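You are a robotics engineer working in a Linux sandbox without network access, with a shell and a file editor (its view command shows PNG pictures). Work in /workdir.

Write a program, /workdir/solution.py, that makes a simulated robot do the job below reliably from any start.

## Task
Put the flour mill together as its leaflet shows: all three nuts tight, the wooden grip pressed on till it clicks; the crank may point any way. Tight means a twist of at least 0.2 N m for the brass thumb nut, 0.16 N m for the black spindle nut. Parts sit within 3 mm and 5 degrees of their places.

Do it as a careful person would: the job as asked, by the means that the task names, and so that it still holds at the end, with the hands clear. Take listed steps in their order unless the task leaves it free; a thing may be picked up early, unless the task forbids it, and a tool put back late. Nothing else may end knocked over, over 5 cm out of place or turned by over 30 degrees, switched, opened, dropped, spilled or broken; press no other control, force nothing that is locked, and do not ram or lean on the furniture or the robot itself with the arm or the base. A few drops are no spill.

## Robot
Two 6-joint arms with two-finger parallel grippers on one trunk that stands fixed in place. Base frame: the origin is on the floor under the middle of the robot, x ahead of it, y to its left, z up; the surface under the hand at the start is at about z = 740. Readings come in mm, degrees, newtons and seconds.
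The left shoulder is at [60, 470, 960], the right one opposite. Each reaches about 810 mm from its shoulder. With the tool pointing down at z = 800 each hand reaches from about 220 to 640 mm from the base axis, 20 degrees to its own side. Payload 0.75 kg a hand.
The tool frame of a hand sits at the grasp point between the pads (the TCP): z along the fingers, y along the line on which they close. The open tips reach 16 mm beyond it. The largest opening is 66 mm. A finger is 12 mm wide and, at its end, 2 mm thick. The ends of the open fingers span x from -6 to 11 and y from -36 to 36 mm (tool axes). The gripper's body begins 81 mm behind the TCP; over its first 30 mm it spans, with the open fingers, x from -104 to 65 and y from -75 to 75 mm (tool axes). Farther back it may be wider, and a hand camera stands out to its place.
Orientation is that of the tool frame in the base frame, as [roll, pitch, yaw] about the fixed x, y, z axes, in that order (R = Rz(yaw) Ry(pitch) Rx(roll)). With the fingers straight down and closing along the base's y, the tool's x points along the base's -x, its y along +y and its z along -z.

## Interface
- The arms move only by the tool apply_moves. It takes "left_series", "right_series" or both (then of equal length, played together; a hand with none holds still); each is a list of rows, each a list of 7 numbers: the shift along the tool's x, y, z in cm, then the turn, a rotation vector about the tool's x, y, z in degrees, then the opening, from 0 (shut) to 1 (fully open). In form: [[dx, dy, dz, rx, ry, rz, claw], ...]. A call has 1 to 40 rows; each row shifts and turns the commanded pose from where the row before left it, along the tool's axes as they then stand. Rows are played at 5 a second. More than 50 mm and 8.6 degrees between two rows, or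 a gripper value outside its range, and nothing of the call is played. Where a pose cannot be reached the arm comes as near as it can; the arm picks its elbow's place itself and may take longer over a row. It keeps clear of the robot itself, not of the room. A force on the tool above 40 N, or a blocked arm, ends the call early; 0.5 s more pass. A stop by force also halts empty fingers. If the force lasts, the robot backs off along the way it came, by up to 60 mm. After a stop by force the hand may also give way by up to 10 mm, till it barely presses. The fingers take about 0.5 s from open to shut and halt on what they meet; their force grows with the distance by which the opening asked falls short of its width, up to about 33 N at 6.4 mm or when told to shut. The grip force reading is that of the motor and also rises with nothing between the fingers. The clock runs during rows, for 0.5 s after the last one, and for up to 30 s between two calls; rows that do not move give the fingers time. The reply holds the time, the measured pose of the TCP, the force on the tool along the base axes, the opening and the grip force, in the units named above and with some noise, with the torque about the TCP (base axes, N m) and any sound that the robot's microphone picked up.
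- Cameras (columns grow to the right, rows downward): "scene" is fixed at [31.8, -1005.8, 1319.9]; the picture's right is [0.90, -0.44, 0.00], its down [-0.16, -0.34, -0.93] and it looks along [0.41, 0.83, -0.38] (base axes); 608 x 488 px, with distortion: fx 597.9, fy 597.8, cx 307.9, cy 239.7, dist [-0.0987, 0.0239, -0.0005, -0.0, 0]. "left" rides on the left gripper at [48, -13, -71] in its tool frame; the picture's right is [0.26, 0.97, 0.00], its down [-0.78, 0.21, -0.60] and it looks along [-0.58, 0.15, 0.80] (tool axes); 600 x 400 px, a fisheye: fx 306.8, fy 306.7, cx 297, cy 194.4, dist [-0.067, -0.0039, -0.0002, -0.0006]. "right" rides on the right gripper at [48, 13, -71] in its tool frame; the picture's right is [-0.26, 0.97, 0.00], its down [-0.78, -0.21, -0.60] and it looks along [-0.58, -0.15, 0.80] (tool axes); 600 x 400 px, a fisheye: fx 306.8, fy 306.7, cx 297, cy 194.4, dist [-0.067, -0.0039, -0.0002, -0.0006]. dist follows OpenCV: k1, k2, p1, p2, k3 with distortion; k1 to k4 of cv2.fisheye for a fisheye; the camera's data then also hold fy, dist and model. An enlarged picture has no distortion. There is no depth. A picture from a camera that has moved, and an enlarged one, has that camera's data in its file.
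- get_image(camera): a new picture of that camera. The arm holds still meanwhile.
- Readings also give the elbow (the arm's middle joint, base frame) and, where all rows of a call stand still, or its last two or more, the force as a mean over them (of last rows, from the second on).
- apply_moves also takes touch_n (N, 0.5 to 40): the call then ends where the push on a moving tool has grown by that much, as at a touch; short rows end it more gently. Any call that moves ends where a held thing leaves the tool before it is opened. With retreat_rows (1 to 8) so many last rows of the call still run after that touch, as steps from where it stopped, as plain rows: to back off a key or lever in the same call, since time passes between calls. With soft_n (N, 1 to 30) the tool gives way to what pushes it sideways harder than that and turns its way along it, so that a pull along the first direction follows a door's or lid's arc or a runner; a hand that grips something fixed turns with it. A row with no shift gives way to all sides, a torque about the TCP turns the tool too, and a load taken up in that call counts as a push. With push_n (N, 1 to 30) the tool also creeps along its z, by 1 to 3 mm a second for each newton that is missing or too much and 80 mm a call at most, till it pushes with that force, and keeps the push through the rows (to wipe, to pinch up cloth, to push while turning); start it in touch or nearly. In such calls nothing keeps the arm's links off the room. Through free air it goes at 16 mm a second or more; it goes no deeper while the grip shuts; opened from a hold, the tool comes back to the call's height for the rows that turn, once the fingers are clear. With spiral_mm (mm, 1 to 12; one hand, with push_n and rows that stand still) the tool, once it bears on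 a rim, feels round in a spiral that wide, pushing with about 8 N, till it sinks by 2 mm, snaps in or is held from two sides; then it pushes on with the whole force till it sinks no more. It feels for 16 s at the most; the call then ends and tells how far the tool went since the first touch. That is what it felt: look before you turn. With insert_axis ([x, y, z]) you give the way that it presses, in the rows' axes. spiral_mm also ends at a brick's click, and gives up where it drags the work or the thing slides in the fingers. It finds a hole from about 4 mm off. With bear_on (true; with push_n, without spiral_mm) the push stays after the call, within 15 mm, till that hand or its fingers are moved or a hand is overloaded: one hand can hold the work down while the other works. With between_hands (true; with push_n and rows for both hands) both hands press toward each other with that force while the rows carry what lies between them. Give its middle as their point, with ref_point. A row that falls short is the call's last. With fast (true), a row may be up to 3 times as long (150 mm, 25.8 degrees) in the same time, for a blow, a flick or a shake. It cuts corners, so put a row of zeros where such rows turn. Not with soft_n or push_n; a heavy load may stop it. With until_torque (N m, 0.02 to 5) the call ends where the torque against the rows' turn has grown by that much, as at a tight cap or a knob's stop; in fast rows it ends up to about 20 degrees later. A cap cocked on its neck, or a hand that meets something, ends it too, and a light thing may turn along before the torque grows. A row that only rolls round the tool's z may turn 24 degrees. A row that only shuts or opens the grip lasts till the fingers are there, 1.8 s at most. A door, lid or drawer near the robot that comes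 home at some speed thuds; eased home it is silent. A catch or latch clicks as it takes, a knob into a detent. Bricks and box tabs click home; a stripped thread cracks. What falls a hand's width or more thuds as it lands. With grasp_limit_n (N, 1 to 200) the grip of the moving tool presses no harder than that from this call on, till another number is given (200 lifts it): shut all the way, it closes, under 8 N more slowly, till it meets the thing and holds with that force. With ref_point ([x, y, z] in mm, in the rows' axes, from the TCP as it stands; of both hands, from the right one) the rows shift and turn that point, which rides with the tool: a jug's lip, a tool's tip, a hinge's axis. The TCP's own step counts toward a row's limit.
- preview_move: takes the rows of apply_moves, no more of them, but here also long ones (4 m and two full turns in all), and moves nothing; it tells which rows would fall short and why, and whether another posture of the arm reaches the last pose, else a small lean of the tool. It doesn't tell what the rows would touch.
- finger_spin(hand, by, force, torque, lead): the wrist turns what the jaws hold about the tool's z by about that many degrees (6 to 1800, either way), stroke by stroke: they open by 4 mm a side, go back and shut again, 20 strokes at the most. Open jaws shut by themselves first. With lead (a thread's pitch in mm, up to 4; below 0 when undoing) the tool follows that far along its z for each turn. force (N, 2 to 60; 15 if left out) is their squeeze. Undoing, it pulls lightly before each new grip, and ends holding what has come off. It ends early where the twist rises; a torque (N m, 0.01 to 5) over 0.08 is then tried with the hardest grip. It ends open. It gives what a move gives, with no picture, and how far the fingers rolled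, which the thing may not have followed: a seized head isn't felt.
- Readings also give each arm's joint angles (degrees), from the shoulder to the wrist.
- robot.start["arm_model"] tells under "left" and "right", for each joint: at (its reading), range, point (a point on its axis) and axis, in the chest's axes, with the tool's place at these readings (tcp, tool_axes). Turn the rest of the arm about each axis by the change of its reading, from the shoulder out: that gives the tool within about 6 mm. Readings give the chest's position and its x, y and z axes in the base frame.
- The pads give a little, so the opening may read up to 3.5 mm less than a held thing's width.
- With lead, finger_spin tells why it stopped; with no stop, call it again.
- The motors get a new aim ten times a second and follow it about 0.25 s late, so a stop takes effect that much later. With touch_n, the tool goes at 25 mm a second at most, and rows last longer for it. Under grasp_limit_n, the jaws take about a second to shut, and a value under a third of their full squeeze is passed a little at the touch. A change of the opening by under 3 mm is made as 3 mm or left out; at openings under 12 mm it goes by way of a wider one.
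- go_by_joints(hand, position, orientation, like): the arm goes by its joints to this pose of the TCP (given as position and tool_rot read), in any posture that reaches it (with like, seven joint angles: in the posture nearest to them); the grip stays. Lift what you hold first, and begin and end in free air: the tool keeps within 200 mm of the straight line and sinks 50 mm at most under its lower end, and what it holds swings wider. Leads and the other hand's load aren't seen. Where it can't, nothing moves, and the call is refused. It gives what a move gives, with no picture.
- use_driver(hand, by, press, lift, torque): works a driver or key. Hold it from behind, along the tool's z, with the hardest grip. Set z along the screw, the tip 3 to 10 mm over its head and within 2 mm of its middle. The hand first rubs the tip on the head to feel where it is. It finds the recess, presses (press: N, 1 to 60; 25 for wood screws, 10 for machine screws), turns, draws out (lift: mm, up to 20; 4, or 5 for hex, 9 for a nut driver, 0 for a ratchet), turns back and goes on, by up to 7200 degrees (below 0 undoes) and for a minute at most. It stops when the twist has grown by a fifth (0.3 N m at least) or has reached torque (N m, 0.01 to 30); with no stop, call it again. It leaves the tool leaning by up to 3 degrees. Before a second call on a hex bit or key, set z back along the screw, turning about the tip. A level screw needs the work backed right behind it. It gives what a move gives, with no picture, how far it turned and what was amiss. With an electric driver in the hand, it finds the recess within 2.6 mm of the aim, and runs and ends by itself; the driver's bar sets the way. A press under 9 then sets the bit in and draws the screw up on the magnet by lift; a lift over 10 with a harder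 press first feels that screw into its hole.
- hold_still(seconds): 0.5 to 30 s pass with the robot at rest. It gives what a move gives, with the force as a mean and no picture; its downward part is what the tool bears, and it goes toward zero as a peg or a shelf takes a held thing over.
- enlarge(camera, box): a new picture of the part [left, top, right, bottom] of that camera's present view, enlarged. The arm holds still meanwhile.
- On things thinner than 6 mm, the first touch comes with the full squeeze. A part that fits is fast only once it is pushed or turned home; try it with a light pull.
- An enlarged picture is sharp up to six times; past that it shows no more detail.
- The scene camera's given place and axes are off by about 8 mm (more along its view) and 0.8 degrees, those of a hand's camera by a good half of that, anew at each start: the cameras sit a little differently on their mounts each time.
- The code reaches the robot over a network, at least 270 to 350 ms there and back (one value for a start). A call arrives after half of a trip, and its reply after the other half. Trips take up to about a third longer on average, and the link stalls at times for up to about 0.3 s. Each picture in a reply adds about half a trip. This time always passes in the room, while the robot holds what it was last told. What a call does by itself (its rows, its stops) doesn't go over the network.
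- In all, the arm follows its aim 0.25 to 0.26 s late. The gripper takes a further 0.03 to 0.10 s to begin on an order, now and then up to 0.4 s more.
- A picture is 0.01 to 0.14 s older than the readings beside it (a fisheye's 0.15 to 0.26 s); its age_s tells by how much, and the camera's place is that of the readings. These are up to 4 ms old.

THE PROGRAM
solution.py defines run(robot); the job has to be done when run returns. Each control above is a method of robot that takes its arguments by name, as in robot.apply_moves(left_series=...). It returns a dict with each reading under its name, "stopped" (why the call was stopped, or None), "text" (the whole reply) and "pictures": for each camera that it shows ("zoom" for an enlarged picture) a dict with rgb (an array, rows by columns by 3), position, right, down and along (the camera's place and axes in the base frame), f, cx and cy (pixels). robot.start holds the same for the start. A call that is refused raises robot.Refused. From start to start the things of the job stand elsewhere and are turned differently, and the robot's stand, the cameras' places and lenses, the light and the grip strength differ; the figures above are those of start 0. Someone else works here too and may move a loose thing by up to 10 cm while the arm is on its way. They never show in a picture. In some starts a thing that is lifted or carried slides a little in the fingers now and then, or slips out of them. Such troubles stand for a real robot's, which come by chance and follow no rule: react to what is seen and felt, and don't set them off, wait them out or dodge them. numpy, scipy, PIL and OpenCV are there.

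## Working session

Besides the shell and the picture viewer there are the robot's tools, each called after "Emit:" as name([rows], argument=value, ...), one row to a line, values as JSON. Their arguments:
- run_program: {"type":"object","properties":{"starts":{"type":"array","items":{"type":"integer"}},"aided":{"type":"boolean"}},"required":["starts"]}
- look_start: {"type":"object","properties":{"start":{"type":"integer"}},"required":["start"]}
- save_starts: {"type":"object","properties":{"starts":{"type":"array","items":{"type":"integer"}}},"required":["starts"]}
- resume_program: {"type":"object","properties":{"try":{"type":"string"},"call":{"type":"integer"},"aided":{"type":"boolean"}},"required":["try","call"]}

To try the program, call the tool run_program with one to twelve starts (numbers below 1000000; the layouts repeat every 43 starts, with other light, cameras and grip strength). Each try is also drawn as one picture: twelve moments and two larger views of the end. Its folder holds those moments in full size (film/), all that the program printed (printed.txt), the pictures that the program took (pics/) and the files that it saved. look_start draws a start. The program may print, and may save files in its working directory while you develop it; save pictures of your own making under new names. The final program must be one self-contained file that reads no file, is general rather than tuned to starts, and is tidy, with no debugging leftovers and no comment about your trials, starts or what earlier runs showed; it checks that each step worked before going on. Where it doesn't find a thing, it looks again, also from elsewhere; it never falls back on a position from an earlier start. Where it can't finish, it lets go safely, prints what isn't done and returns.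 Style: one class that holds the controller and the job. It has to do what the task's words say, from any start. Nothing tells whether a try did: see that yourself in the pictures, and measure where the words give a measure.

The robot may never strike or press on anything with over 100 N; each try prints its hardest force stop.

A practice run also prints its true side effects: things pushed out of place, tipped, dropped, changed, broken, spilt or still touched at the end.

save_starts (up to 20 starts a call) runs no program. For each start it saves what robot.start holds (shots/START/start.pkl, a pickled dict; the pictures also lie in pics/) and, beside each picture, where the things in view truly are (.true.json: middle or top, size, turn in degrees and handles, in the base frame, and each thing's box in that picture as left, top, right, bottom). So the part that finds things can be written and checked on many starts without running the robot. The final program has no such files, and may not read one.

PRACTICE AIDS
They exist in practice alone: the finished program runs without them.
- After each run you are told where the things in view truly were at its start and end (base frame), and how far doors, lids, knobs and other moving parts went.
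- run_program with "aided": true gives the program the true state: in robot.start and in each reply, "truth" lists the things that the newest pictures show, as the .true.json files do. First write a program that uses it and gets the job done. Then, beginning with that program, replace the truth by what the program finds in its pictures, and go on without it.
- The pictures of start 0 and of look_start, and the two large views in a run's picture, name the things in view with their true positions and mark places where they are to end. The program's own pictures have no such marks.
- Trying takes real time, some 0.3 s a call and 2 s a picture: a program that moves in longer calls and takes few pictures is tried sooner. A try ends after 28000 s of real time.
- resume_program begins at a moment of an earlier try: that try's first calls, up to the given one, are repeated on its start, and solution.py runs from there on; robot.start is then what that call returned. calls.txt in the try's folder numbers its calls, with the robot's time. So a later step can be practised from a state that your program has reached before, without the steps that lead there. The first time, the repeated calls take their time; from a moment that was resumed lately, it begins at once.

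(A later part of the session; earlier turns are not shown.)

```bash
cd /workdir; cat src/f_4_parts.py
```

```text
    # ------------------------------------------------------------ picking

    def mounted(self):
        return [name for name in self.parts() if self.items[name].parent in PARTS]

    def check_hold(self, hand):
        arm = self.arms[hand]
        if arm.held and (arm.width < max(PARTS[arm.held].width - 6, 0.3) or "left the tool" in str(self.reply["stopped"])):
            raise Setback(f"the {arm.held} slipped out")

    def grasp(self, name, cost, hand, grasp):
        """Closes a hand on a part as planned."""
        if cost > 600:
            raise Setback(f"the {name} cannot be taken where it is")
        part, arm = PARTS[name], self.arms[hand]

        def above(lift):
            return flat(0, 0, lift) @ self.pose(name) @ grasp

        clear = self.bones(name)[:, 2].max() - carry(above(0), 16 * Z)[2] + 10
        arm.opening = 66
        self.travel(hand, above(clear + 50), self.post(other(hand)))
        for lift in (clear, 0):
            self.loosen(name, self.on_table(name, self.pose(name), 1, 0.3, 1))
            if not self.look(hand, name) and name not in self.mounted():
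                self.lose(name)
                self.phantoms.append(self.thing(part.kind, self.pose(name)))
                raise Setback(f"the {name} is not where it was")
            if not lift:
                self.squeeze(**{hand: part.width + (7 if name in self.mounted() else 20)})
            self.move({hand: [above(lift)]}, 12)
        for _ in range(2):
            off = gap(self.pose(hand), above(0))
            touching = self.reply[hand + "_wrist_force"][2] > 12
            if touching and off[2] > 4:
                raise Setback(f"the fingers met something on their way to the {name}")
            if norm(off[:3]) > 1.5 and not touching:
                self.move({hand: [above(0)]})
        self.squeeze(**{hand: 0})
        if not max(part.width - 5, 0.3) < arm.width < part.width + 5:
            raise Setback(f"the fingers missed the {name}")
        held = inv(self.pose(hand)) @ self.pose(name)
        held[1, 3] = inv(grasp)[1, 3]
        arm.held, arm.taken = name, Record(pose=self.pose(name), hold=held, on_mill=name in self.mounted())
        if not arm.taken.on_mill:
            self.places[name] = arm.taken.pose
        self.enter(name, hand, held, [1, 0.7, 1, 1.5, 2, 2])

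    def lift(self, name, hand):
        """Lifts a grasped part off the table, or draws it off the mill, and sees how it sits in the fingers."""
        part, taken, shift = PARTS[name], self.arms[hand].taken, 25 * Z
        if taken.on_mill:
            way = self.pose("body")[:3, :3] @ part.way
            shift = way * (part.gates[0] + 16 - gap(taken.pose, self.seat(name, 0))[:3] @ way)
        self.move({hand: [flat(*shift) @ self.pose(hand)]}, 12)
        self.check_hold(hand)
        if not self.see_hold(name, hand):
            raise Setback(f"the {name} does not show in the fingers")
        self.check_slide(name, hand)

    def see_hold(self, name, hand, *others):
        """Looks at a held part with its hand's camera; where it seems to have slid far, the other camera has a say."""
        former = self.items[name].pose
        seen = self.look(hand, name, *others)
        if norm(gap(self.items[name].pose, former)) > 7 and not self.look(other(hand), name):
            self.enter(name, hand, former, 0.6 * np.array(self.jolt(name)))
            seen = self.look(other(hand), name) | self.look(hand, name)
        return seen

    def check_slide(self, name, hand):
        item, hold = self.items[name], self.arms[hand].taken.hold
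        if not PARTS[name].period:
            item.pose = item.pose @ flat(0, 0, 0, heading(inv(item.pose) @ hold))
        slid = gap(inv(item.pose), inv(hold))
        if norm(slid[:3]) > 8 or norm(slid[3:5]) > PARTS[name].askew:
            raise Setback(f"the {name} slid in the fingers")

    def open_up(self, hand, top):
        """Lets the arm's strain go, opens the fingers and lifts them over a height."""
        arm = self.arms[hand]
        self.move({hand: [self.pose(hand)]})
        self.squeeze(**{hand: max(arm.width, PARTS[arm.held].width if arm.held else 0) + 7})
        arm.held = None
        self.move({hand: [flat(0, 0, max(top - carry(self.pose(hand), 16 * Z)[2], 0) + 20) @ self.pose(hand)]}, 15)
        self.squeeze(**{hand: 66})

    def set_down(self, hand):
        """Puts a held part down on its place on the table."""
        arm, name = self.arms[hand], self.arms[hand].held
        place = self.places[name]

        def above(lift):
            goal = place @ inv(self.items[name].pose)
            return flat(0, 0, lift) @ (goal if lean(goal) > 115 else place @ inv(arm.taken.hold))

        if norm(gap(self.pose(hand), above(0))[[0, 1, 3, 4, 5]]) > 20:
            self.travel(hand, above(25))
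            self.see_hold(name, hand)
        for lift, contact in ((6, False), (-1.5, True)):
            self.move({hand: [above(lift)]}, 8, contact=contact)
            self.check_hold(hand)
        self.enter(name, None, place, self.on_table(name, place, 3, 1.5, 5))
        self.open_up(hand, self.bones(name)[:, 2].max())

    def stand_up(self, name):
        """Turns a part that has fallen over upright again, a quarter turn at a time."""
        for _ in range(5):
            if lean(self.pose(name)) < 40:
                return
            cost, hand, grasp, place = self.plan_turn(name)
            self.grasp(name, cost, hand, grasp)
            self.lift(name, hand)
            self.places[name] = place
            self.set_down(hand)
        raise Setback(f"the {name} does not stand up")

    def free_hands(self):
        """Leaves both hands open and empty after a setback."""
        for hand, arm in self.arms.items():
            try:
                self.check_hold(hand)
                if arm.held:
                    self.set_down(hand)
            except Setback:
                self.lose(arm.held)
                arm.held = None
            if arm.opening < 66:
                self.open_up(hand, carry(self.pose(hand), 16 * Z)[2] + 20)

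    # ------------------------------------------------------------ placing

    def sight(self, name, hand, gate):
        """Measures a held part against the mill, with its own hand's camera and with the other one from the side."""
        self.loosen("body", [0.2, 0.2, 0.05, 0.01, 0.01, 0.05])
        self.loosen(name, [0.1, 0.1, 0.1, 0.2, 0.3, 0.1])
        if PARTS[name].on != "body":
            self.loosen(PARTS[name].on, [0, 0, 0, 0, 0, 2])
        rest = [key for key in self.mounted() if key != "drawer"]
        own = self.see_hold(name, hand, ["body"], rest)
        side = self.look(other(hand), name, [], ["body", *rest], [self.seat(name, 0, gate)[:3, 3] - 30 * Z])
        if not own and not side:
            raise Setback(f"the {name} does not show in the fingers")
        self.check_slide(name, hand)

    def miss(self, name, yaw, out):
        """How far a part's leading end is from a place on its way to the seat: along that way, and across it."""
        part = PARTS[name]
        way, nose = self.pose("body")[:3, :3] @ part.way, -part.way * (BONES[part.kind] @ -part.way).max()
        off = carry(self.pose(name), nose) - carry(self.seat(name, yaw, out), nose)
        return off @ way, norm(np.cross(off, way))

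    def lag(self, name, yaw):
        """How far out of its seat the hindmost point of a part's leading end is."""
        part, bones = PARTS[name], BONES[PARTS[name].kind]
        front = bones[bones @ part.way < (bones @ part.way).min() + 5]
        return ((carry(inv(self.seat(name, yaw)) @ self.pose(name), front) - front) @ part.way).max()

    def lead(self, name, yaw, out, pace=8, contact=False, **options):
        """Leads a held part to that far out of its seat; tells how far out it then is."""
        hand = self.items[name].parent
        self.move({hand: [self.seat(name, yaw, out) @ inv(self.items[name].pose)]}, pace, rest=2, contact=contact, **options)
        self.check_hold(hand)
        return self.miss(name, yaw, 0)[0]

    def stir(self, name, yaw, size):
        """Bears lightly on a held part while it circles and rocks a little, so that it may find its way."""
        hand, way, out = self.items[name].parent, PARTS[name].way, self.miss(name, yaw, 0)[0]
        self.lead(name, yaw, out)
        self.play({hand: [self.seat(name, yaw + 2.5 * size * np.sin(1.5 * angle), out - min(angle * 2, 5))
                          @ frame(size * np.sin(angle / 4) * carry(frame(turn=np.degrees(angle) * way), Y))
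                          @ inv(self.items[name].pose) for angle in np.linspace(0, 4 * np.pi, 20)[1:]]}, contact=True)
        self.check_hold(hand)

    def feel_in(self, hand):
        """Lets the arm feel round in a spiral until a held part sinks into its fit."""
        arm = self.arms[hand]
        self.note(self.robot.apply_moves(**{hand + "_series": [[0] * 7] * 2}, push_n=6, spiral_mm=3))
        arm.slack, arm.strain = np.zeros((2, 6))
        self.check_hold(hand)

    def line_up(self, name, hand, yaw, gate):
        """Brings a held part just short of a gate, in line with its seat."""
        if not 9 < self.miss(name, yaw, gate)[0] < 22:
            self.lead(name, yaw, gate + 11)
        self.sight(name, hand, gate)
        self.lead(name, yaw, gate + 4)
        self.sight(name, hand, gate)
        for _ in range(6):
            out = self.lead(name, yaw, gate + 2)
            if out > gate + 4 and self.reply[hand + "_wrist_force"] @ self.pose("body")[:3, :3] @ PARTS[name].way > 11:
                gate = out
                self.lead(name, yaw, gate + 8)
            elif self.miss(name, yaw, gate + 2)[1] < 0.6:
                break
        say("   miss", np.round(self.miss(name, yaw, gate + 2), 2), gap(self.pose(name), self.seat(name, yaw, gate + 2)).round(2))

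    def pass_gate(self, name, hand, yaw, gate):
        for attempt in range(4):
            self.line_up(name, hand, yaw, gate)
            if PARTS[name].snug:
                self.feel_in(hand)
            else:
                self.lead(name, yaw, max(gate - 8, -2), 4, True)
            for size in (1 + 0.6 * attempt, 0):
                felt = self.lag(name, yaw)
                self.see_hold(name, hand)
                say("   gate", gate, "lag %.1f %.1f" % (felt, self.lag(name, yaw)))
                if max(felt, self.lag(name, yaw)) < max(gate - 3, 3, PARTS[name].thread + 1.4):
                    return
                self.check_slide(name, hand)
                if size:
                    self.stir(name, yaw, size)
        raise Setback(f"the {name} does not go on")

    def feed(self, name, hand, yaw, gate):
        """Feeds a part level into a sharp-edged mouth. The steps are short and all one way, so that no joint turns back."""
        for attempt in range(10):
            for out in (11, 8):
                self.lead(name, yaw, gate + out)
                self.sight(name, hand, gate)
            for out in (5.5, 3, 0.5):
                self.lead(name, yaw, gate + out)
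            say("   miss", np.round(self.miss(name, yaw, gate), 2), gap(self.pose(name), self.seat(name, yaw, gate + 2)).round(2))
            if self.miss(name, yaw, gate)[1] < 1 + 0.2 * attempt and all(
                    self.lead(name, yaw, gate - depth) < gate - depth + 2.5 + 0.1 * depth for depth in (2, 4.5, 7, 10)):
                return
            say("   gate", gate, "lag %.1f" % self.lag(name, yaw))
        raise Setback(f"the {name} does not go in")

    def descend(self, name, yaw, goal):
        """Leads a held part on to that far out of its seat, or firmly home; tells how far out it ends."""
        for attempt in range(6):
            out = self.lead(name, yaw, goal or -2, 8, True, touch_n=22)
            say("   out", out)
            if out < (goal + 4 if goal else 0.8):
                break
            if out > 4:
                self.stir(name, yaw, 1 + 0.3 * attempt)
        return out

    def enter_seated(self, name, yaw):
        part = PARTS[name]
        self.enter(name, part.on, flat(*part.seat, yaw), [0.6, 0.6, 0.7, 0.4, 0.4, 3 * bool(part.period)])

    def withdraw(self, hand):
        self.open_up(hand, max(self.bones(name)[:, 2].max() for name in ("body", *self.mounted())))
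        self.travel(hand, self.post(hand))

    def place(self, name, hand):
        """Takes a held part to its seat and lets go; gives how far out of its seat it may be at most."""
        part = PARTS[name]
        self.look(other(hand), "body")
        yaw, drop = self.plan_place(name, hand, inv(self.items[name].pose))[1]
        self.travel(hand, self.seat(name, yaw, part.gates[0] + 16) @ inv(self.items[name].pose))
        for gate in part.gates:
            if gate > drop:
                (self.feed if name == "drawer" else self.pass_gate)(name, hand, yaw, gate)
        out = self.descend(name, yaw, drop + part.thread)
        self.enter_seated(name, yaw)
        self.withdraw(hand)
        return max(out, 0) + 1.5 + part.near

    def behold(self, points):
        """Both hands' pictures, from their posts, of some points on the mill."""
        away = [hand for hand in HANDS if norm(gap(self.pose(hand), self.post(hand))) > 30]
        if away:
            self.move({hand: self.flight(hand, self.post(hand)) for hand in away})
        points = np.vstack([*points, carry(self.pose("body"), level(oblong(-40, 40, -64, 64), 56))])
        views = [self.shoot(hand, points) for hand in HANDS]
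        self.loosen("body", [0.3, 0.3, 0.05, 0.01, 0.01, 0.1])
        if not any([self.match(view, "body", self.jolt("body")) for view in views]):
            self.follow_shove(views)
        return views

    def follow_shove(self, views):
        """Finds the mill in some pictures after it was pushed aside, along with all that it carries."""
        former = self.pose("body")
        for view in views:
            fit = self.fit(view, "body", [20, 20, 0.5, 0.05, 0.05, 20])[0]
            if fit:
                self.enter("body", None, self.pose(view.camera) @ fit.pose, [3, 3, 1, 0.1, 0.1, 2])
                if all(self.match(view, "body") for view in views):
                    return
                self.items["body"].pose = former
        self.lose("body")
        raise Setback("the mill is not where it was")

    def judge(self, views, name, pose, jolt):
        """How well some pictures show a part within a jolt of a pose on its parent."""
        item = self.items[name]
        former, item.pose = item.pose, pose
        fits = [fit for fit in (self.fit(view, name, jolt)[0] for view in views) if fit and fit.count]
        item.pose = former
        return np.average([merit(fit) for fit in fits], weights=[fit.count ** 0.5 for fit in fits]) if fits else 0

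    def follow_turn(self, name):
        """Finds anew how a part stands that is free to turn on the spindle."""
        item, jolt = self.items[name], np.r_[PARTS[name].sag * np.array([0.05, 0.05, 0.05, 0.6, 0.6]), 7]
        poses = [item.pose @ flat(0, 0, 0, turn) for turn in np.arange(0, PARTS[name].period, 20)]
        views = self.behold([carry(self.pose(item.parent) @ pose, BONES[name]) for pose in poses])
        item.pose = max(poses, key=lambda pose: self.judge(views, name, pose, jolt))
        self.loosen(name, jolt)
        for view in views:
            self.match(view, name)
        say("   turn", name, heading(self.pose(name)) - 90, lean(item.pose))

    def inspect(self, name, most):
        """How far out of its seat, up to the most given, both hands' cameras show a part; infinite if they don't."""
        part, item = PARTS[name], self.items[name]
        if part.on == "crank":
            self.follow_turn("crank")
        views = self.behold([self.bones(name) + out * self.pose(part.on)[:3, :3] @ part.way for out in (0, most)])

        def case(out, jolt):
            pose = nudge(item.pose, np.r_[out * part.way, 0, 0, 0])
            return Record(score=self.judge(views, name, pose, jolt) - 0.1 * any(jolt), pose=pose, jolt=jolt)

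        cases = [case(out, [0] * 6) for out in np.arange(0, most + 2, 2.5)]
        if max(case.score for case in cases) < 0.7:
            cases += [case(out, [2, 2, 2, 5, 5, 5 * bool(part.period)]) for out in np.arange(2, most + 5, 7)]
        say("   inspect", name, np.round([case.score for case in cases], 2))
        best = max(cases, key=lambda case: case.score)
        item.pose = best.pose
        if best.score < part.least:
            return np.inf
        self.loosen(name, best.jolt)
        for view in views:
            self.match(view, name)
        say("   seat", name, (item.pose[:3, 3] - part.seat).round(2), "lean %.1f yaw %.1f" % (lean(item.pose), heading(item.pose)))
        return max((item.pose[:3, 3] - part.seat) @ part.way, 0.6 * (lean(item.pose) - part.sag))
```

```bash
cd /workdir; cat src/f_5_nuts.py src/f_6_job.py src/b_parts.py src/b_shapes.py
```

```text
    # ------------------------------------------------------------ screwing and pressing

    def roll(self, hand, turn, rest=0, **options):
        """Rolls a hand about its own axis, clockwise from behind; tells whether it went all the way."""
        count, claw = int(abs(turn) / 23.9) + 1, self.arms[hand].opening / 66
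        rows = [[0, 0, 0, 0, 0, float(turn) / count, claw]] * count + [[0] * 6 + [claw]] * rest
        self.note(self.robot.apply_moves(**{hand + "_series": rows}, **options))
        return not self.reply["stopped"]

    def straddle(self, name, hand, angle):
        """Opens the fingers, winds the wrist to an angle and centres it over a nut, the fingertips half way down that."""
        part, arm, height = PARTS[name], self.arms[hand], BONES[PARTS[name].kind][:, 2].max()
        self.squeeze(**{hand: part.width + 10})
        room = (carry(self.pose(hand), TIP) - self.seat(name, 0)[:3, 3])[2]
        if room < 8:
            self.move({hand: [flat(0, 0, 11 - room) @ self.pose(hand)]}, 12)
        if not self.roll(hand, angle - arm.joints[5] * arm.axes[5] @ arm.tool[:3, 2]):
            raise Setback("the wrist was blocked")
        self.loosen(name, [0.1, 0.1, 1.5, 0, 0, 0])
        if not self.look(hand, name, [], ["body", "bridge"]):
            self.lose(name)
            raise Setback(f"the {name} does not show on its rod")
        for attempt in range(8):
            x, y, z = self.items[name].pose[:3, 3]
            spot = carry(self.pose(part.on), [x, y, np.clip(z - part.seat[2], 0, part.thread) + part.seat[2] + height / 2 + TIP[2]])
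            goal = pointing(spot, facing(self.pose(hand)))
            off = gap(self.pose(hand), goal)
            if norm(off[:2]) < 1.2 + 0.1 * attempt and abs(off[2]) < 2 + 0.15 * attempt:
                break
            self.move({hand: [goal]}, 12)
        say("   nut", self.items[name].pose[:3, 3].round(1), "off", off[:3].round(1))

    def wrench(self, name, hand):
        """Turns a snug nut on in small steps with the hardest grip; tells whether it is then tight."""
        self.straddle(name, hand, -20)
        self.squeeze(**{hand: 0})
        twists = []
        while len(twists) < 20 and (len(twists) < 4 or max(twists) > 0.12):
            self.roll(hand, 1.5, 3)
            twists.append(-self.arms[hand].read[:3, 2] @ self.reply[hand + "_wrist_torque"])
            if twists[-1] > 1.65 * PARTS[name].torque:
                break
        say("   twists", np.round(twists, 2))
        return max(twists) > 1.35 * PARTS[name].torque

    def tighten(self, name):
        """Runs a nut down its thread stroke by stroke, with a light grip, and pulls it tight."""
        part, spot = PARTS[name], self.pose(name)[:3, 3]
        hand = min(HANDS, key=lambda hand: norm(spot - self.arms[hand].shoulder))
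        self.arms[hand].opening = part.width + 10
        self.travel(hand, pointing(spot + 55 * Z, bearing(spot - self.arms[hand].shoulder)), self.post(other(hand)))
        for stroke in range(14):
            self.straddle(name, hand, -150)
            self.squeeze(**{hand: part.width - 3.5})
            if (not self.roll(hand, 300, until_torque=0.08) or stroke > 8) and self.wrench(name, hand):
                self.squeeze(**{hand: part.width + 10})
                break
        else:
            raise Setback(f"the {name} does not get tight")
        self.withdraw(hand)
        self.items[name].pose[2, 3] = part.seat[2]
        if self.inspect(name, part.thread) > 2.5:
            raise Setback(f"the {name} is not down on its seat")

    def poise(self, name, spot, yaws, tilts):
        """Brings shut fingertips close before a spot on a mounted part, to push it along its way.

        Gives the hand, and a function for the tool's pose at which the tips are some distance short of that spot.
        """
        way, start = self.pose("body")[:3, :3] @ PARTS[name].way, carry(self.pose(name), spot)
        touches = [(tilt, pointing(start, yaw, tilt) @ frame(-TIP)) for yaw, tilt in product(yaws, tilts)]
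        options = [(0.5 * tilt, [touch, *(flat(*15 * way + lift * Z) @ touch for lift in (0, 40, 90))], touch) for tilt, touch in touches]
        (cost, touch), hand = min(((self.choose(hand, options, 0, self.obstacles(start, [name]), TABLE), hand) for hand in HANDS),
                                  key=lambda plan: plan[0][0])
        say("   poise", name, hand, "cost %.1f yaw %.0f tilt %.0f" % (cost, facing(touch), 180 - lean(touch)))

        def short(by):
            return flat(*(carry(self.pose(name), spot) - start + by * way)) @ touch

        self.travel(hand, flat(0, 0, 20) @ short(15), self.post(other(hand)))
        self.loosen(name, 0.5 * abs(np.r_[PARTS[name].way, 0, 0, 0]))
        for camera in (hand, other(hand)):
            self.look(camera, name, [PARTS[name].on], ["body"])
        self.squeeze(**{hand: 0})
        self.move({hand: [short(13)]}, 8)
        for _ in range(4):
            if norm(np.cross(gap(self.pose(hand), short(0))[:3], way)) > 1.2:
                self.move({hand: [short(8)]}, 8)
        return hand, short

    def shut_drawer(self):
        """Pushes the drawer shut by its knob if it has crept out while the mill was moved."""
        for attempt in range(3):
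            self.enter_seated("drawer", 0)
            out = self.inspect("drawer", 30)
            if out < 1.5:
                return
            if out == np.inf:
                raise Setback("the drawer does not show in the mill")
            hand, short = self.poise("drawer", (-68, 0, 19), heading(self.pose("body")) + np.arange(-60, 61, 10), (30, 40, 50, 60))
            self.move({hand: [short(2 - attempt - self.miss("drawer", 0, 0)[0])]}, 3, rest=2, contact=True)
            self.move({hand: [short(15)]}, 8)
            self.withdraw(hand)
        raise Setback("the drawer does not shut")

    def press_home(self, name):
        """Presses on a part's top with the shut fingers, harder step by step, till it clicks."""
        hand, short = self.poise(name, BONES[name][:, 2].max() * Z, range(-90, 91, 15), (0, 10, 20))
        for depth in range(2, 34, 2):
            if self.clicked or not self.move({hand: [short(-depth)]}, 4, rest=2, contact=True):
                break
            if self.reply[hand + "_wrist_force"][2] > 35 or self.pose(hand)[2, 3] < short(-14)[2, 3]:
                break
        self.move({hand: [short(10)]}, 6)
        self.withdraw(hand)
        self.items[name].pose[2, 3] = PARTS[name].seat[2]
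        if self.inspect(name, 5) > 2.5:
            self.lose(name)
            raise Setback(f"the {name} is not down on its pin")
        if not self.clicked:
            raise Setback(f"the {name} has not clicked")

    # ------------------------------------------------------------ the job

    def check_seat(self, name, most):
        """Notes whether a part, at most that far out, is on its seat, or a nut on its thread."""
        out = self.inspect(name, most)
        if out == np.inf:
            self.lose(name)
        elif out < PARTS[name].thread + PARTS[name].near:
            self.seated.add(name)
        return name in self.seated

    def recover(self, name):
        """Looks for a lost part: on its way to the seat if it was last there, then on the table."""
        part = PARTS[name]
        if name in self.items and self.miss(name, 0, 0)[1] < 25:
            self.enter_seated(name, heading(inv(self.pose(part.on)) @ self.pose(name)))
            self.check_seat(name, part.gates[0] + 4)
        if not self.known(name):
            self.find(name)

    def put_on(self, name):
        """Brings a part to its seat, or a nut to its thread."""
        if PARTS[name].on != "body" and name not in self.mounted():
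            self.follow_turn(PARTS[name].on)
        self.stand_up(name)
        cost, hand, grasp = self.plan_pick(name)
        self.grasp(name, cost, hand, grasp)
        self.clicked = False
        if PARTS[name].kind in ("shaft", "pillar"):  # these would not go back onto their pegs
            self.places[name] = self.plan_lay(name, hand, grasp, [0])[1]
        self.lift(name, hand)
        if not self.check_seat(name, self.place(name, hand)):
            raise Setback(f"the {name} is not in its place")

    def mount(self, name):
        """Does the leaflet's step for one part."""
        if not self.known(name):
            self.recover(name)
        if name not in self.seated:
            self.put_on(name)
        if PARTS[name].thread:
            self.tighten(name)
        if name == "grip" and not self.clicked:
            self.press_home(name)

    def insist(self, step, *arguments):
        """Tries a step anew after each setback, up to eight times."""
        for attempt in range(8):
            try:
                if not self.known("body"):
                    self.find_mill()
                return step(*arguments)
            except Setback as setback:
                say(f"note {setback}")
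                self.free_hands()
                if attempt == 7 or attempt > 4:
                    raise

    def calibrate(self):
        """Learns how each hand's camera sits from the sight of its fingers."""
        self.move({hand: [self.station(hand, np.array([550, y]))] for hand, y in zip(HANDS, (40, -40))})
        for hand in HANDS:
            self.match(self.shoot(hand, carry(self.pose(hand), [(0, -50, 16), (0, 50, 16), (0, 0, -20)])), hand + " fingers")

    def assemble(self):
        self.calibrate()
        self.insist(self.survey)
        self.insist(self.fetch_mill, DOCK)
        for name in list(PARTS)[1:]:
            self.insist(self.mount, name)
            if name == "drawer":
                self.insist(self.fetch_mill, BENCH)
                self.insist(self.shut_drawer)
            self.done.append(name)
        self.done.remove("drawer")
        self.insist(self.shut_drawer)

    def work(self):
        """Does the job, or as much of it as can be done."""
        try:
            self.assemble()
            print("The mill is put together.")
        except Exception as error:
            print(f"Stopped, as {error}. Not done:", ", ".join(name for name in list(PARTS)[1:] if name not in self.done))
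            self.free_hands()
BONES = {kind: skeleton(model) for kind, model in SHAPES.items()}


def part(kind, seat=(0, 0, 0), gates=(), width=0, spot=(0, 0, 0), period=0, on="body", way=Z, **special):
    """How a part is held and where it goes.

    Its shape repeats every period degrees (0: round). The fingers close on width, over spot, whose z is how low they
    go. It comes to its seat on another part from along way, and enters something at each gate's distance from there.
    Where the fingers have no room it may slide home by itself, from as high as drop. A nut meets its thread that far
    out, and is tight at its torque. A loose part may sag by some degrees. It counts as put on when it is that near,
    and as seen when the share least of its edges shows. Once it has fallen it may lie tipped by any angle of rests.
    It is taken anew if it sits more askew in the fingers than that. A snug fit has to be felt for.
    """
    usual = dict(tilts=(0, 15, 25, 35, 45), yaws=(0, 180), keyed=period, drop=0, thread=0, torque=0, sag=0, near=2.5, least=0.5,
                 rests=(0,), askew=22, snug=False)
    return Record(kind=kind, seat=seat, gates=gates, width=width, spot=spot, period=period, on=on, way=way,
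                  **{**usual, **special})


PARTS = {
    "body": part("body", period=360, least=0.6),
    "drawer": part("drawer", (-30, 0, 12), [106], 15, (-61, 0, 10), 360, way=0.026 * Z - X, yaws=[0], tilts=[11], near=15),
    "grey stone": part("grey stone", (0, 0, 56), [134], 56, (0, 0, 4), drop=48, least=0.4, rests=(0, 90)),
    "bush": part("bush", (0, 0, 74), [116], 18, (0, 0, 1.5), drop=48, least=0.45, rests=(0, 90)),
    "shaft": part("shaft", (0, 0, 83), [107], 18, (0, 0, 62), 60, keyed=0, tilts=(25, 35, 45), drop=48, least=0.42, rests=(0, 90)),
    "beige stone": part("beige stone", (0, 0, -9), [105, 23], 56, (0, 0, 6), 60, "shaft", drop=32, least=0.4, rests=(0, 90)),
    "casing": part("casing", (0, 0, 56), [134, 38], 11, (0, 34, 29), tilts=(45, 50, 55), drop=24, rests=(0, 90, 180)),
    "hopper": part("hopper", (0, 0, 95), [95, 6], 2, (0, 50, 30), tilts=(0, 10, 20)),
    "pillar 1": part("pillar", (0, 64, 56), [102], 18, (0, 0, 68), drop=48, rests=(0, 90)),
    "pillar 2": part("pillar", (0, -64, 56), [102], 18, (0, 0, 68), drop=48, rests=(0, 90)),
    "bridge": part("bridge", (0, 0, 138), [41, 29, 20], 30, (0, 0, -1), 180, yaws=[90]),
    "thumb nut 1": part("thumb nut", (0, 64, 145.5), [13], 26, (0, 0, 4), tilts=[0], thread=6, torque=0.2, rests=(0, 90, 180)),
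    "thumb nut 2": part("thumb nut", (0, -64, 145.5), [13], 26, (0, 0, 4), tilts=[0], thread=6, torque=0.2, rests=(0, 90, 180)),
    "crank": part("crank", (0, 0, 84), [12], 26, (0, -6, 2), 360, "shaft", yaws=(90, -90), keyed=60, sag=6, askew=14, snug=True),
    "spindle nut": part("spindle nut", (0, 0, 179), [11], 34, (0, 0, 5), tilts=[0], thread=8.2, torque=0.16, rests=(0, 90, 180)),
    "grip": part("grip", (0, -76, 12), [18], 26, (0, 0, 22), on="crank", tilts=(0, 15, 25), near=6, least=0.4, rests=(0, 85)),
}
HANDS = ("left", "right")
TABLE = 740
PAD = np.array([1.0, 0, 9])  # the point of the tool between the pads that takes a part
TIP = np.array([2.5, 0, 16])  # the middle of the shut fingers' ends
DOCK = (400, 10, 60)         # x, y and heading of the mill that leave room in front of it for the drawer
BENCH = (305, 0, 62)         # x, y and heading at which both hands reach the mill from straight above
SITES = [(320, 280), (320, 360), (320, 200), (440, 520)]  # free spots on the table, to the left and likewise to the right
PLATFORM = (170, 857)        # front and top of the robot's own stand
ROUNDS = [([(560, 170), (560, 310), (560, -170), (560, -310)], 400),  # spots to overlook, and from how far
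          ([(x, side * y) for side in (1, -1) for x, y in ((640, 120), (640, 260), (500, 400), (470, 240), (470, 80))], 330),
          ([(300, side * y) for side in (1, -1) for y in (30, 170, 320)], 380),
          ([(x, side * 540) for side in (1, -1) for x in (330, 560)], 400)]


def rise(tilt):
    """How far the pads' point lies over the ends of the fingers when the tool is tilted."""
    return (TIP[2] - PAD[2]) * abs(np.cos(np.radians(tilt))) + 6 * abs(np.sin(np.radians(tilt)))


def resting(kind, tipped):
    """The pose of a shape that rests on the plane z = 0, tipped over by an angle."""
    pose = frame(turn=(0, tipped, 0))
    points = carry(pose, BONES[kind])
    if tipped:
        pose[:3, 3] = -(points[:, 0].min() + points[:, 0].max()) / 2, 0, -points[:, 2].min()
    return pose


def overlap(first, second):
    """Whether two things would take up the same room; one that has fallen may well touch another."""
    apart, depth = norm((first.pose - second.pose)[:3, 3] * [1, 1, 0.5]), 3.5 if first.fallen or second.fallen else -2
    return apart < 15 or apart < 220 and any(distance(SHAPES[a.kind], carry(inv(a.pose) @ b.pose, BONES[b.kind])).min() < -depth
                                             for a, b in ((first, second), (second, first)))


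def clearance(things, points):
    """How far each point lies outside all of these things."""
    return np.min([np.inf + points[:, 0], *(distance(SHAPES[thing.kind], carry(inv(thing.pose), points)) for thing in things)], 0)


def hovering(kind, pose, things):
    """How far a shape would float over the boards and things that could bear it, or be sunk in the table."""
    points = carry(pose, BONES[kind])
    low = points[:, 2].min() - TABLE
    return max(-low, min(low - 10, clearance(things, points).min()))


def best_choice(guesses, kinds):
    """The guesses with the best scores in all, such that none overlap and no kind comes up more often than in kinds."""
    if not guesses:
        return []
    limits = [([guess.kind == kind for guess in guesses], kinds.count(kind)) for kind in SHAPES]
    limits += [([guess is a or guess is b for guess in guesses], 1) for a, b in combinations(guesses, 2)
               if overlap(a, b) or norm(a.pose[:2, 3] - b.pose[:2, 3]) < 20]
    rows, most = zip(*limits)
    taken = milp([0.3 - guess.score for guess in guesses], integrality=1, bounds=(0, 1),
                 constraints=(np.array(rows, float), 0, most)).x
    return [guess for guess, share in zip(guesses, taken) if share > 0.5]


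@lru_cache(None)
def fingers(width):
    """Both fingers in the tool's frame."""
    pieces = []
    for side in (-1, 1):
        def spots(*points):
            return [(x + 2.8, side * (width / 2 + y), z) for x, y, z in points]
        pieces += [path(spots((5, -0.1, 16), (-5, -0.1, 16), (-23.7, 5.1, -34))),
                   path(spots((5, 1.1, 16), (13.2, 22.5, -29))),
                   hull(spots((5, 0.4, 16), (-5, 0.4, 16), (5, 1, 16), (-5, 1, 16), (-36, 9, -68), (-36, 36, -68),
                              (19, 36, -60), (20, 7, -50), (20, 7, -68))),
                   hull(spots((19, 7, -48), (19, 40, -48), (30, 7, -53), (30, 40, -53), (33, 7, -68), (33, 40, -68),
                              (19, 7, -68), (19, 40, -68)))]
    return shape(*pieces)


@lru_cache(None)
def gripper(width):
    """The room that a hand takes up: fingers, rail, camera, motor, housing and wrist."""
    sections = ((-4, 8, 0, 2, 16), (-27, 17, 4, 24, -35), (-33, 27, 6, 28, -50), (-25, 19, 7, 28, -75))
    return shape(*(hull([(x, side * (width / 2 + y), z) for x0, x1, y0, y1, z in sections for x, y in oblong(x0, x1, y0, y1)])
                   for side in (-1, 1)),
                 block(-29, 18, -76, 76, -100, -76), block(-37, 29, -76, 76, -100, -96), block(18, 65, -28, 28, -94, -71),
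                 block(-104, 15, -30, 30, -150, -100), block(-40, 40, -40, 40, -230, -130))


def rod(radius, y, top):
    return turned([(radius, 56), (radius, top - 2), (0.65 * radius, top)], rings=[(0.65 * radius, top), (radius, 56)], at=(0, y))


def nut(radius, collar, shoulder, height, bore):
    return turned([(collar, 0), (collar, shoulder - 0.01), (radius, shoulder), (radius, height - 1), (radius - 0.7, height)],
                  [(bore, 0), (bore, height)], [(radius, shoulder), (radius - 0.4, height - 0.2), (bore, height), (collar, 0), (bore, 0)])


def plate(corners, low, high):
    return shape(path(level(corners, low), True), path(level(corners, high), True),
                 hull(level(corners[::3], low) + level(corners[::3], high)))


MOUTH = path([(-67, -30, 12.3), (-67, -30, 43.2), (-67, 30, 43.2), (-67, 30, 12.3)], True)
SHAPES = {
    "body": shape(
        MOUTH, path(level(oblong(-67, 67, -79, 79), 56), True),
        *(path(level(oblong(-68, 68, -80, 80), z), True) for z in (5, 44.6, 55.2)),
        *(path([(x, y, 12), (x, y, 44)]) for x, y in oblong(-67, 67, -78.3, 78.3)),
        block(-66.8, 66.8, -78, 78, 4, 55.9), block(-68, 68, -80, 80, 45, 55.2),
        rod(4, 0, 191.8), rod(3, 64, 158.6), rod(3, -64, 158.6)),
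    "drawer": shape(
        prism(oblong(-45.3, -38, -34, 34), 0.3, 34.8), block(-68, -45, -7.5, 7.5, 11, 26),
        path(level(oblong(-38, 68, -27.8, 27.8), 28.1)), path(level(oblong(-38, 64.4, -24.2, 24.2), 28.1)),
        path(level(oblong(-38, 68, -27.8, 27.8), 0.3)), *(path([(68, y, 0), (68, y, 28)]) for y in (-27.8, 27.8)),
        block(-38, 68, -27.8, -24.2, 0, 28), block(-38, 68, 24.2, 27.8, 0, 28), block(64.4, 68, -27.8, 27.8, 0, 28),
        block(-38, 68, -27.8, 27.8, 0, 3)),
    "grey stone": turned([(28, 0), (28, 18)], [(4.5, 0), (4.5, 18)], [(28, 0.9), (28, 17.5), (4.5, 16.8)]),
    "bush": turned([(9, 0), (9, 8.3), (8.3, 9)], [(4.5, 0), (4.5, 9)], [(9, 0.7), (9, 8.3), (8.3, 9), (5.5, 9), (4.5, 8)]),
    "shaft": shape(prism(hexagon(20.2), 0, 14), prism(hexagon(13.3), 84, 96),
                   turned([(9, 14), (9, 83.2), (8.2, 84)], rings=[(9, 83.2), (4.4, 96), (4.4, 0)])),
    "beige stone": shape(turned([(28, 0), (28, 20)], [(11, 0), (11, 20)], [(28, 0.6), (28, 19)]),
                         path(level(hexagon(21.2), 20), True)),
    "casing": turned([(40, 0), (40, 42)], [(29.2, 0), (29.2, 40), (31.4, 42)], [(40, 0.2), (40, 42), (31.4, 42), (29.2, 40)]),
    "hopper": turned([(32, 0), (32, 5), (51, 28), (51, 41)], [(13.4, 0), (13.4, 5), (49.3, 29), (49.3, 41)],
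                     [(51, 41), (49.3, 41), (51, 28), (49.3, 29), (13.4, 5)]),
    "pillar": turned([(9, 0), (9, 81.5), (8.5, 82)], [(3.5, 0), (3.5, 82)], [(9, 0.5), (9, 81.5), (3.5, 81), (3.5, 1)]),
    "bridge": shape(prism(oblong(-15, 15, -78, 78), 0, 8), circle(9.6, 8), circle(3.6, 8, (0, 64)), circle(3.6, 8, (0, -64))),
    "crank": shape(plate(rounded([(-11.1, -87), (11.1, -87), (14.1, 14), (-14.1, 14)], [10.7, 10.7, 6.7, 6.7]), 0.2, 12),
                   path(level(hexagon(14.2), 12), True), turned([(4, 12), (4, 29), (3, 30)], rings=[(3, 30)], at=(0, -76))),
    "thumb nut": nut(13, 7, 4.5, 14, 3.6),
    "spindle nut": nut(16.7, 9, 4.8, 17, 4.5),
    "grip": turned([(10, 0), (10, 20), (13, 23), (13, 35.5), (9, 38), (3, 40)], rings=[(10, 0.2), (13, 23), (13, 35.5)]),
}
```

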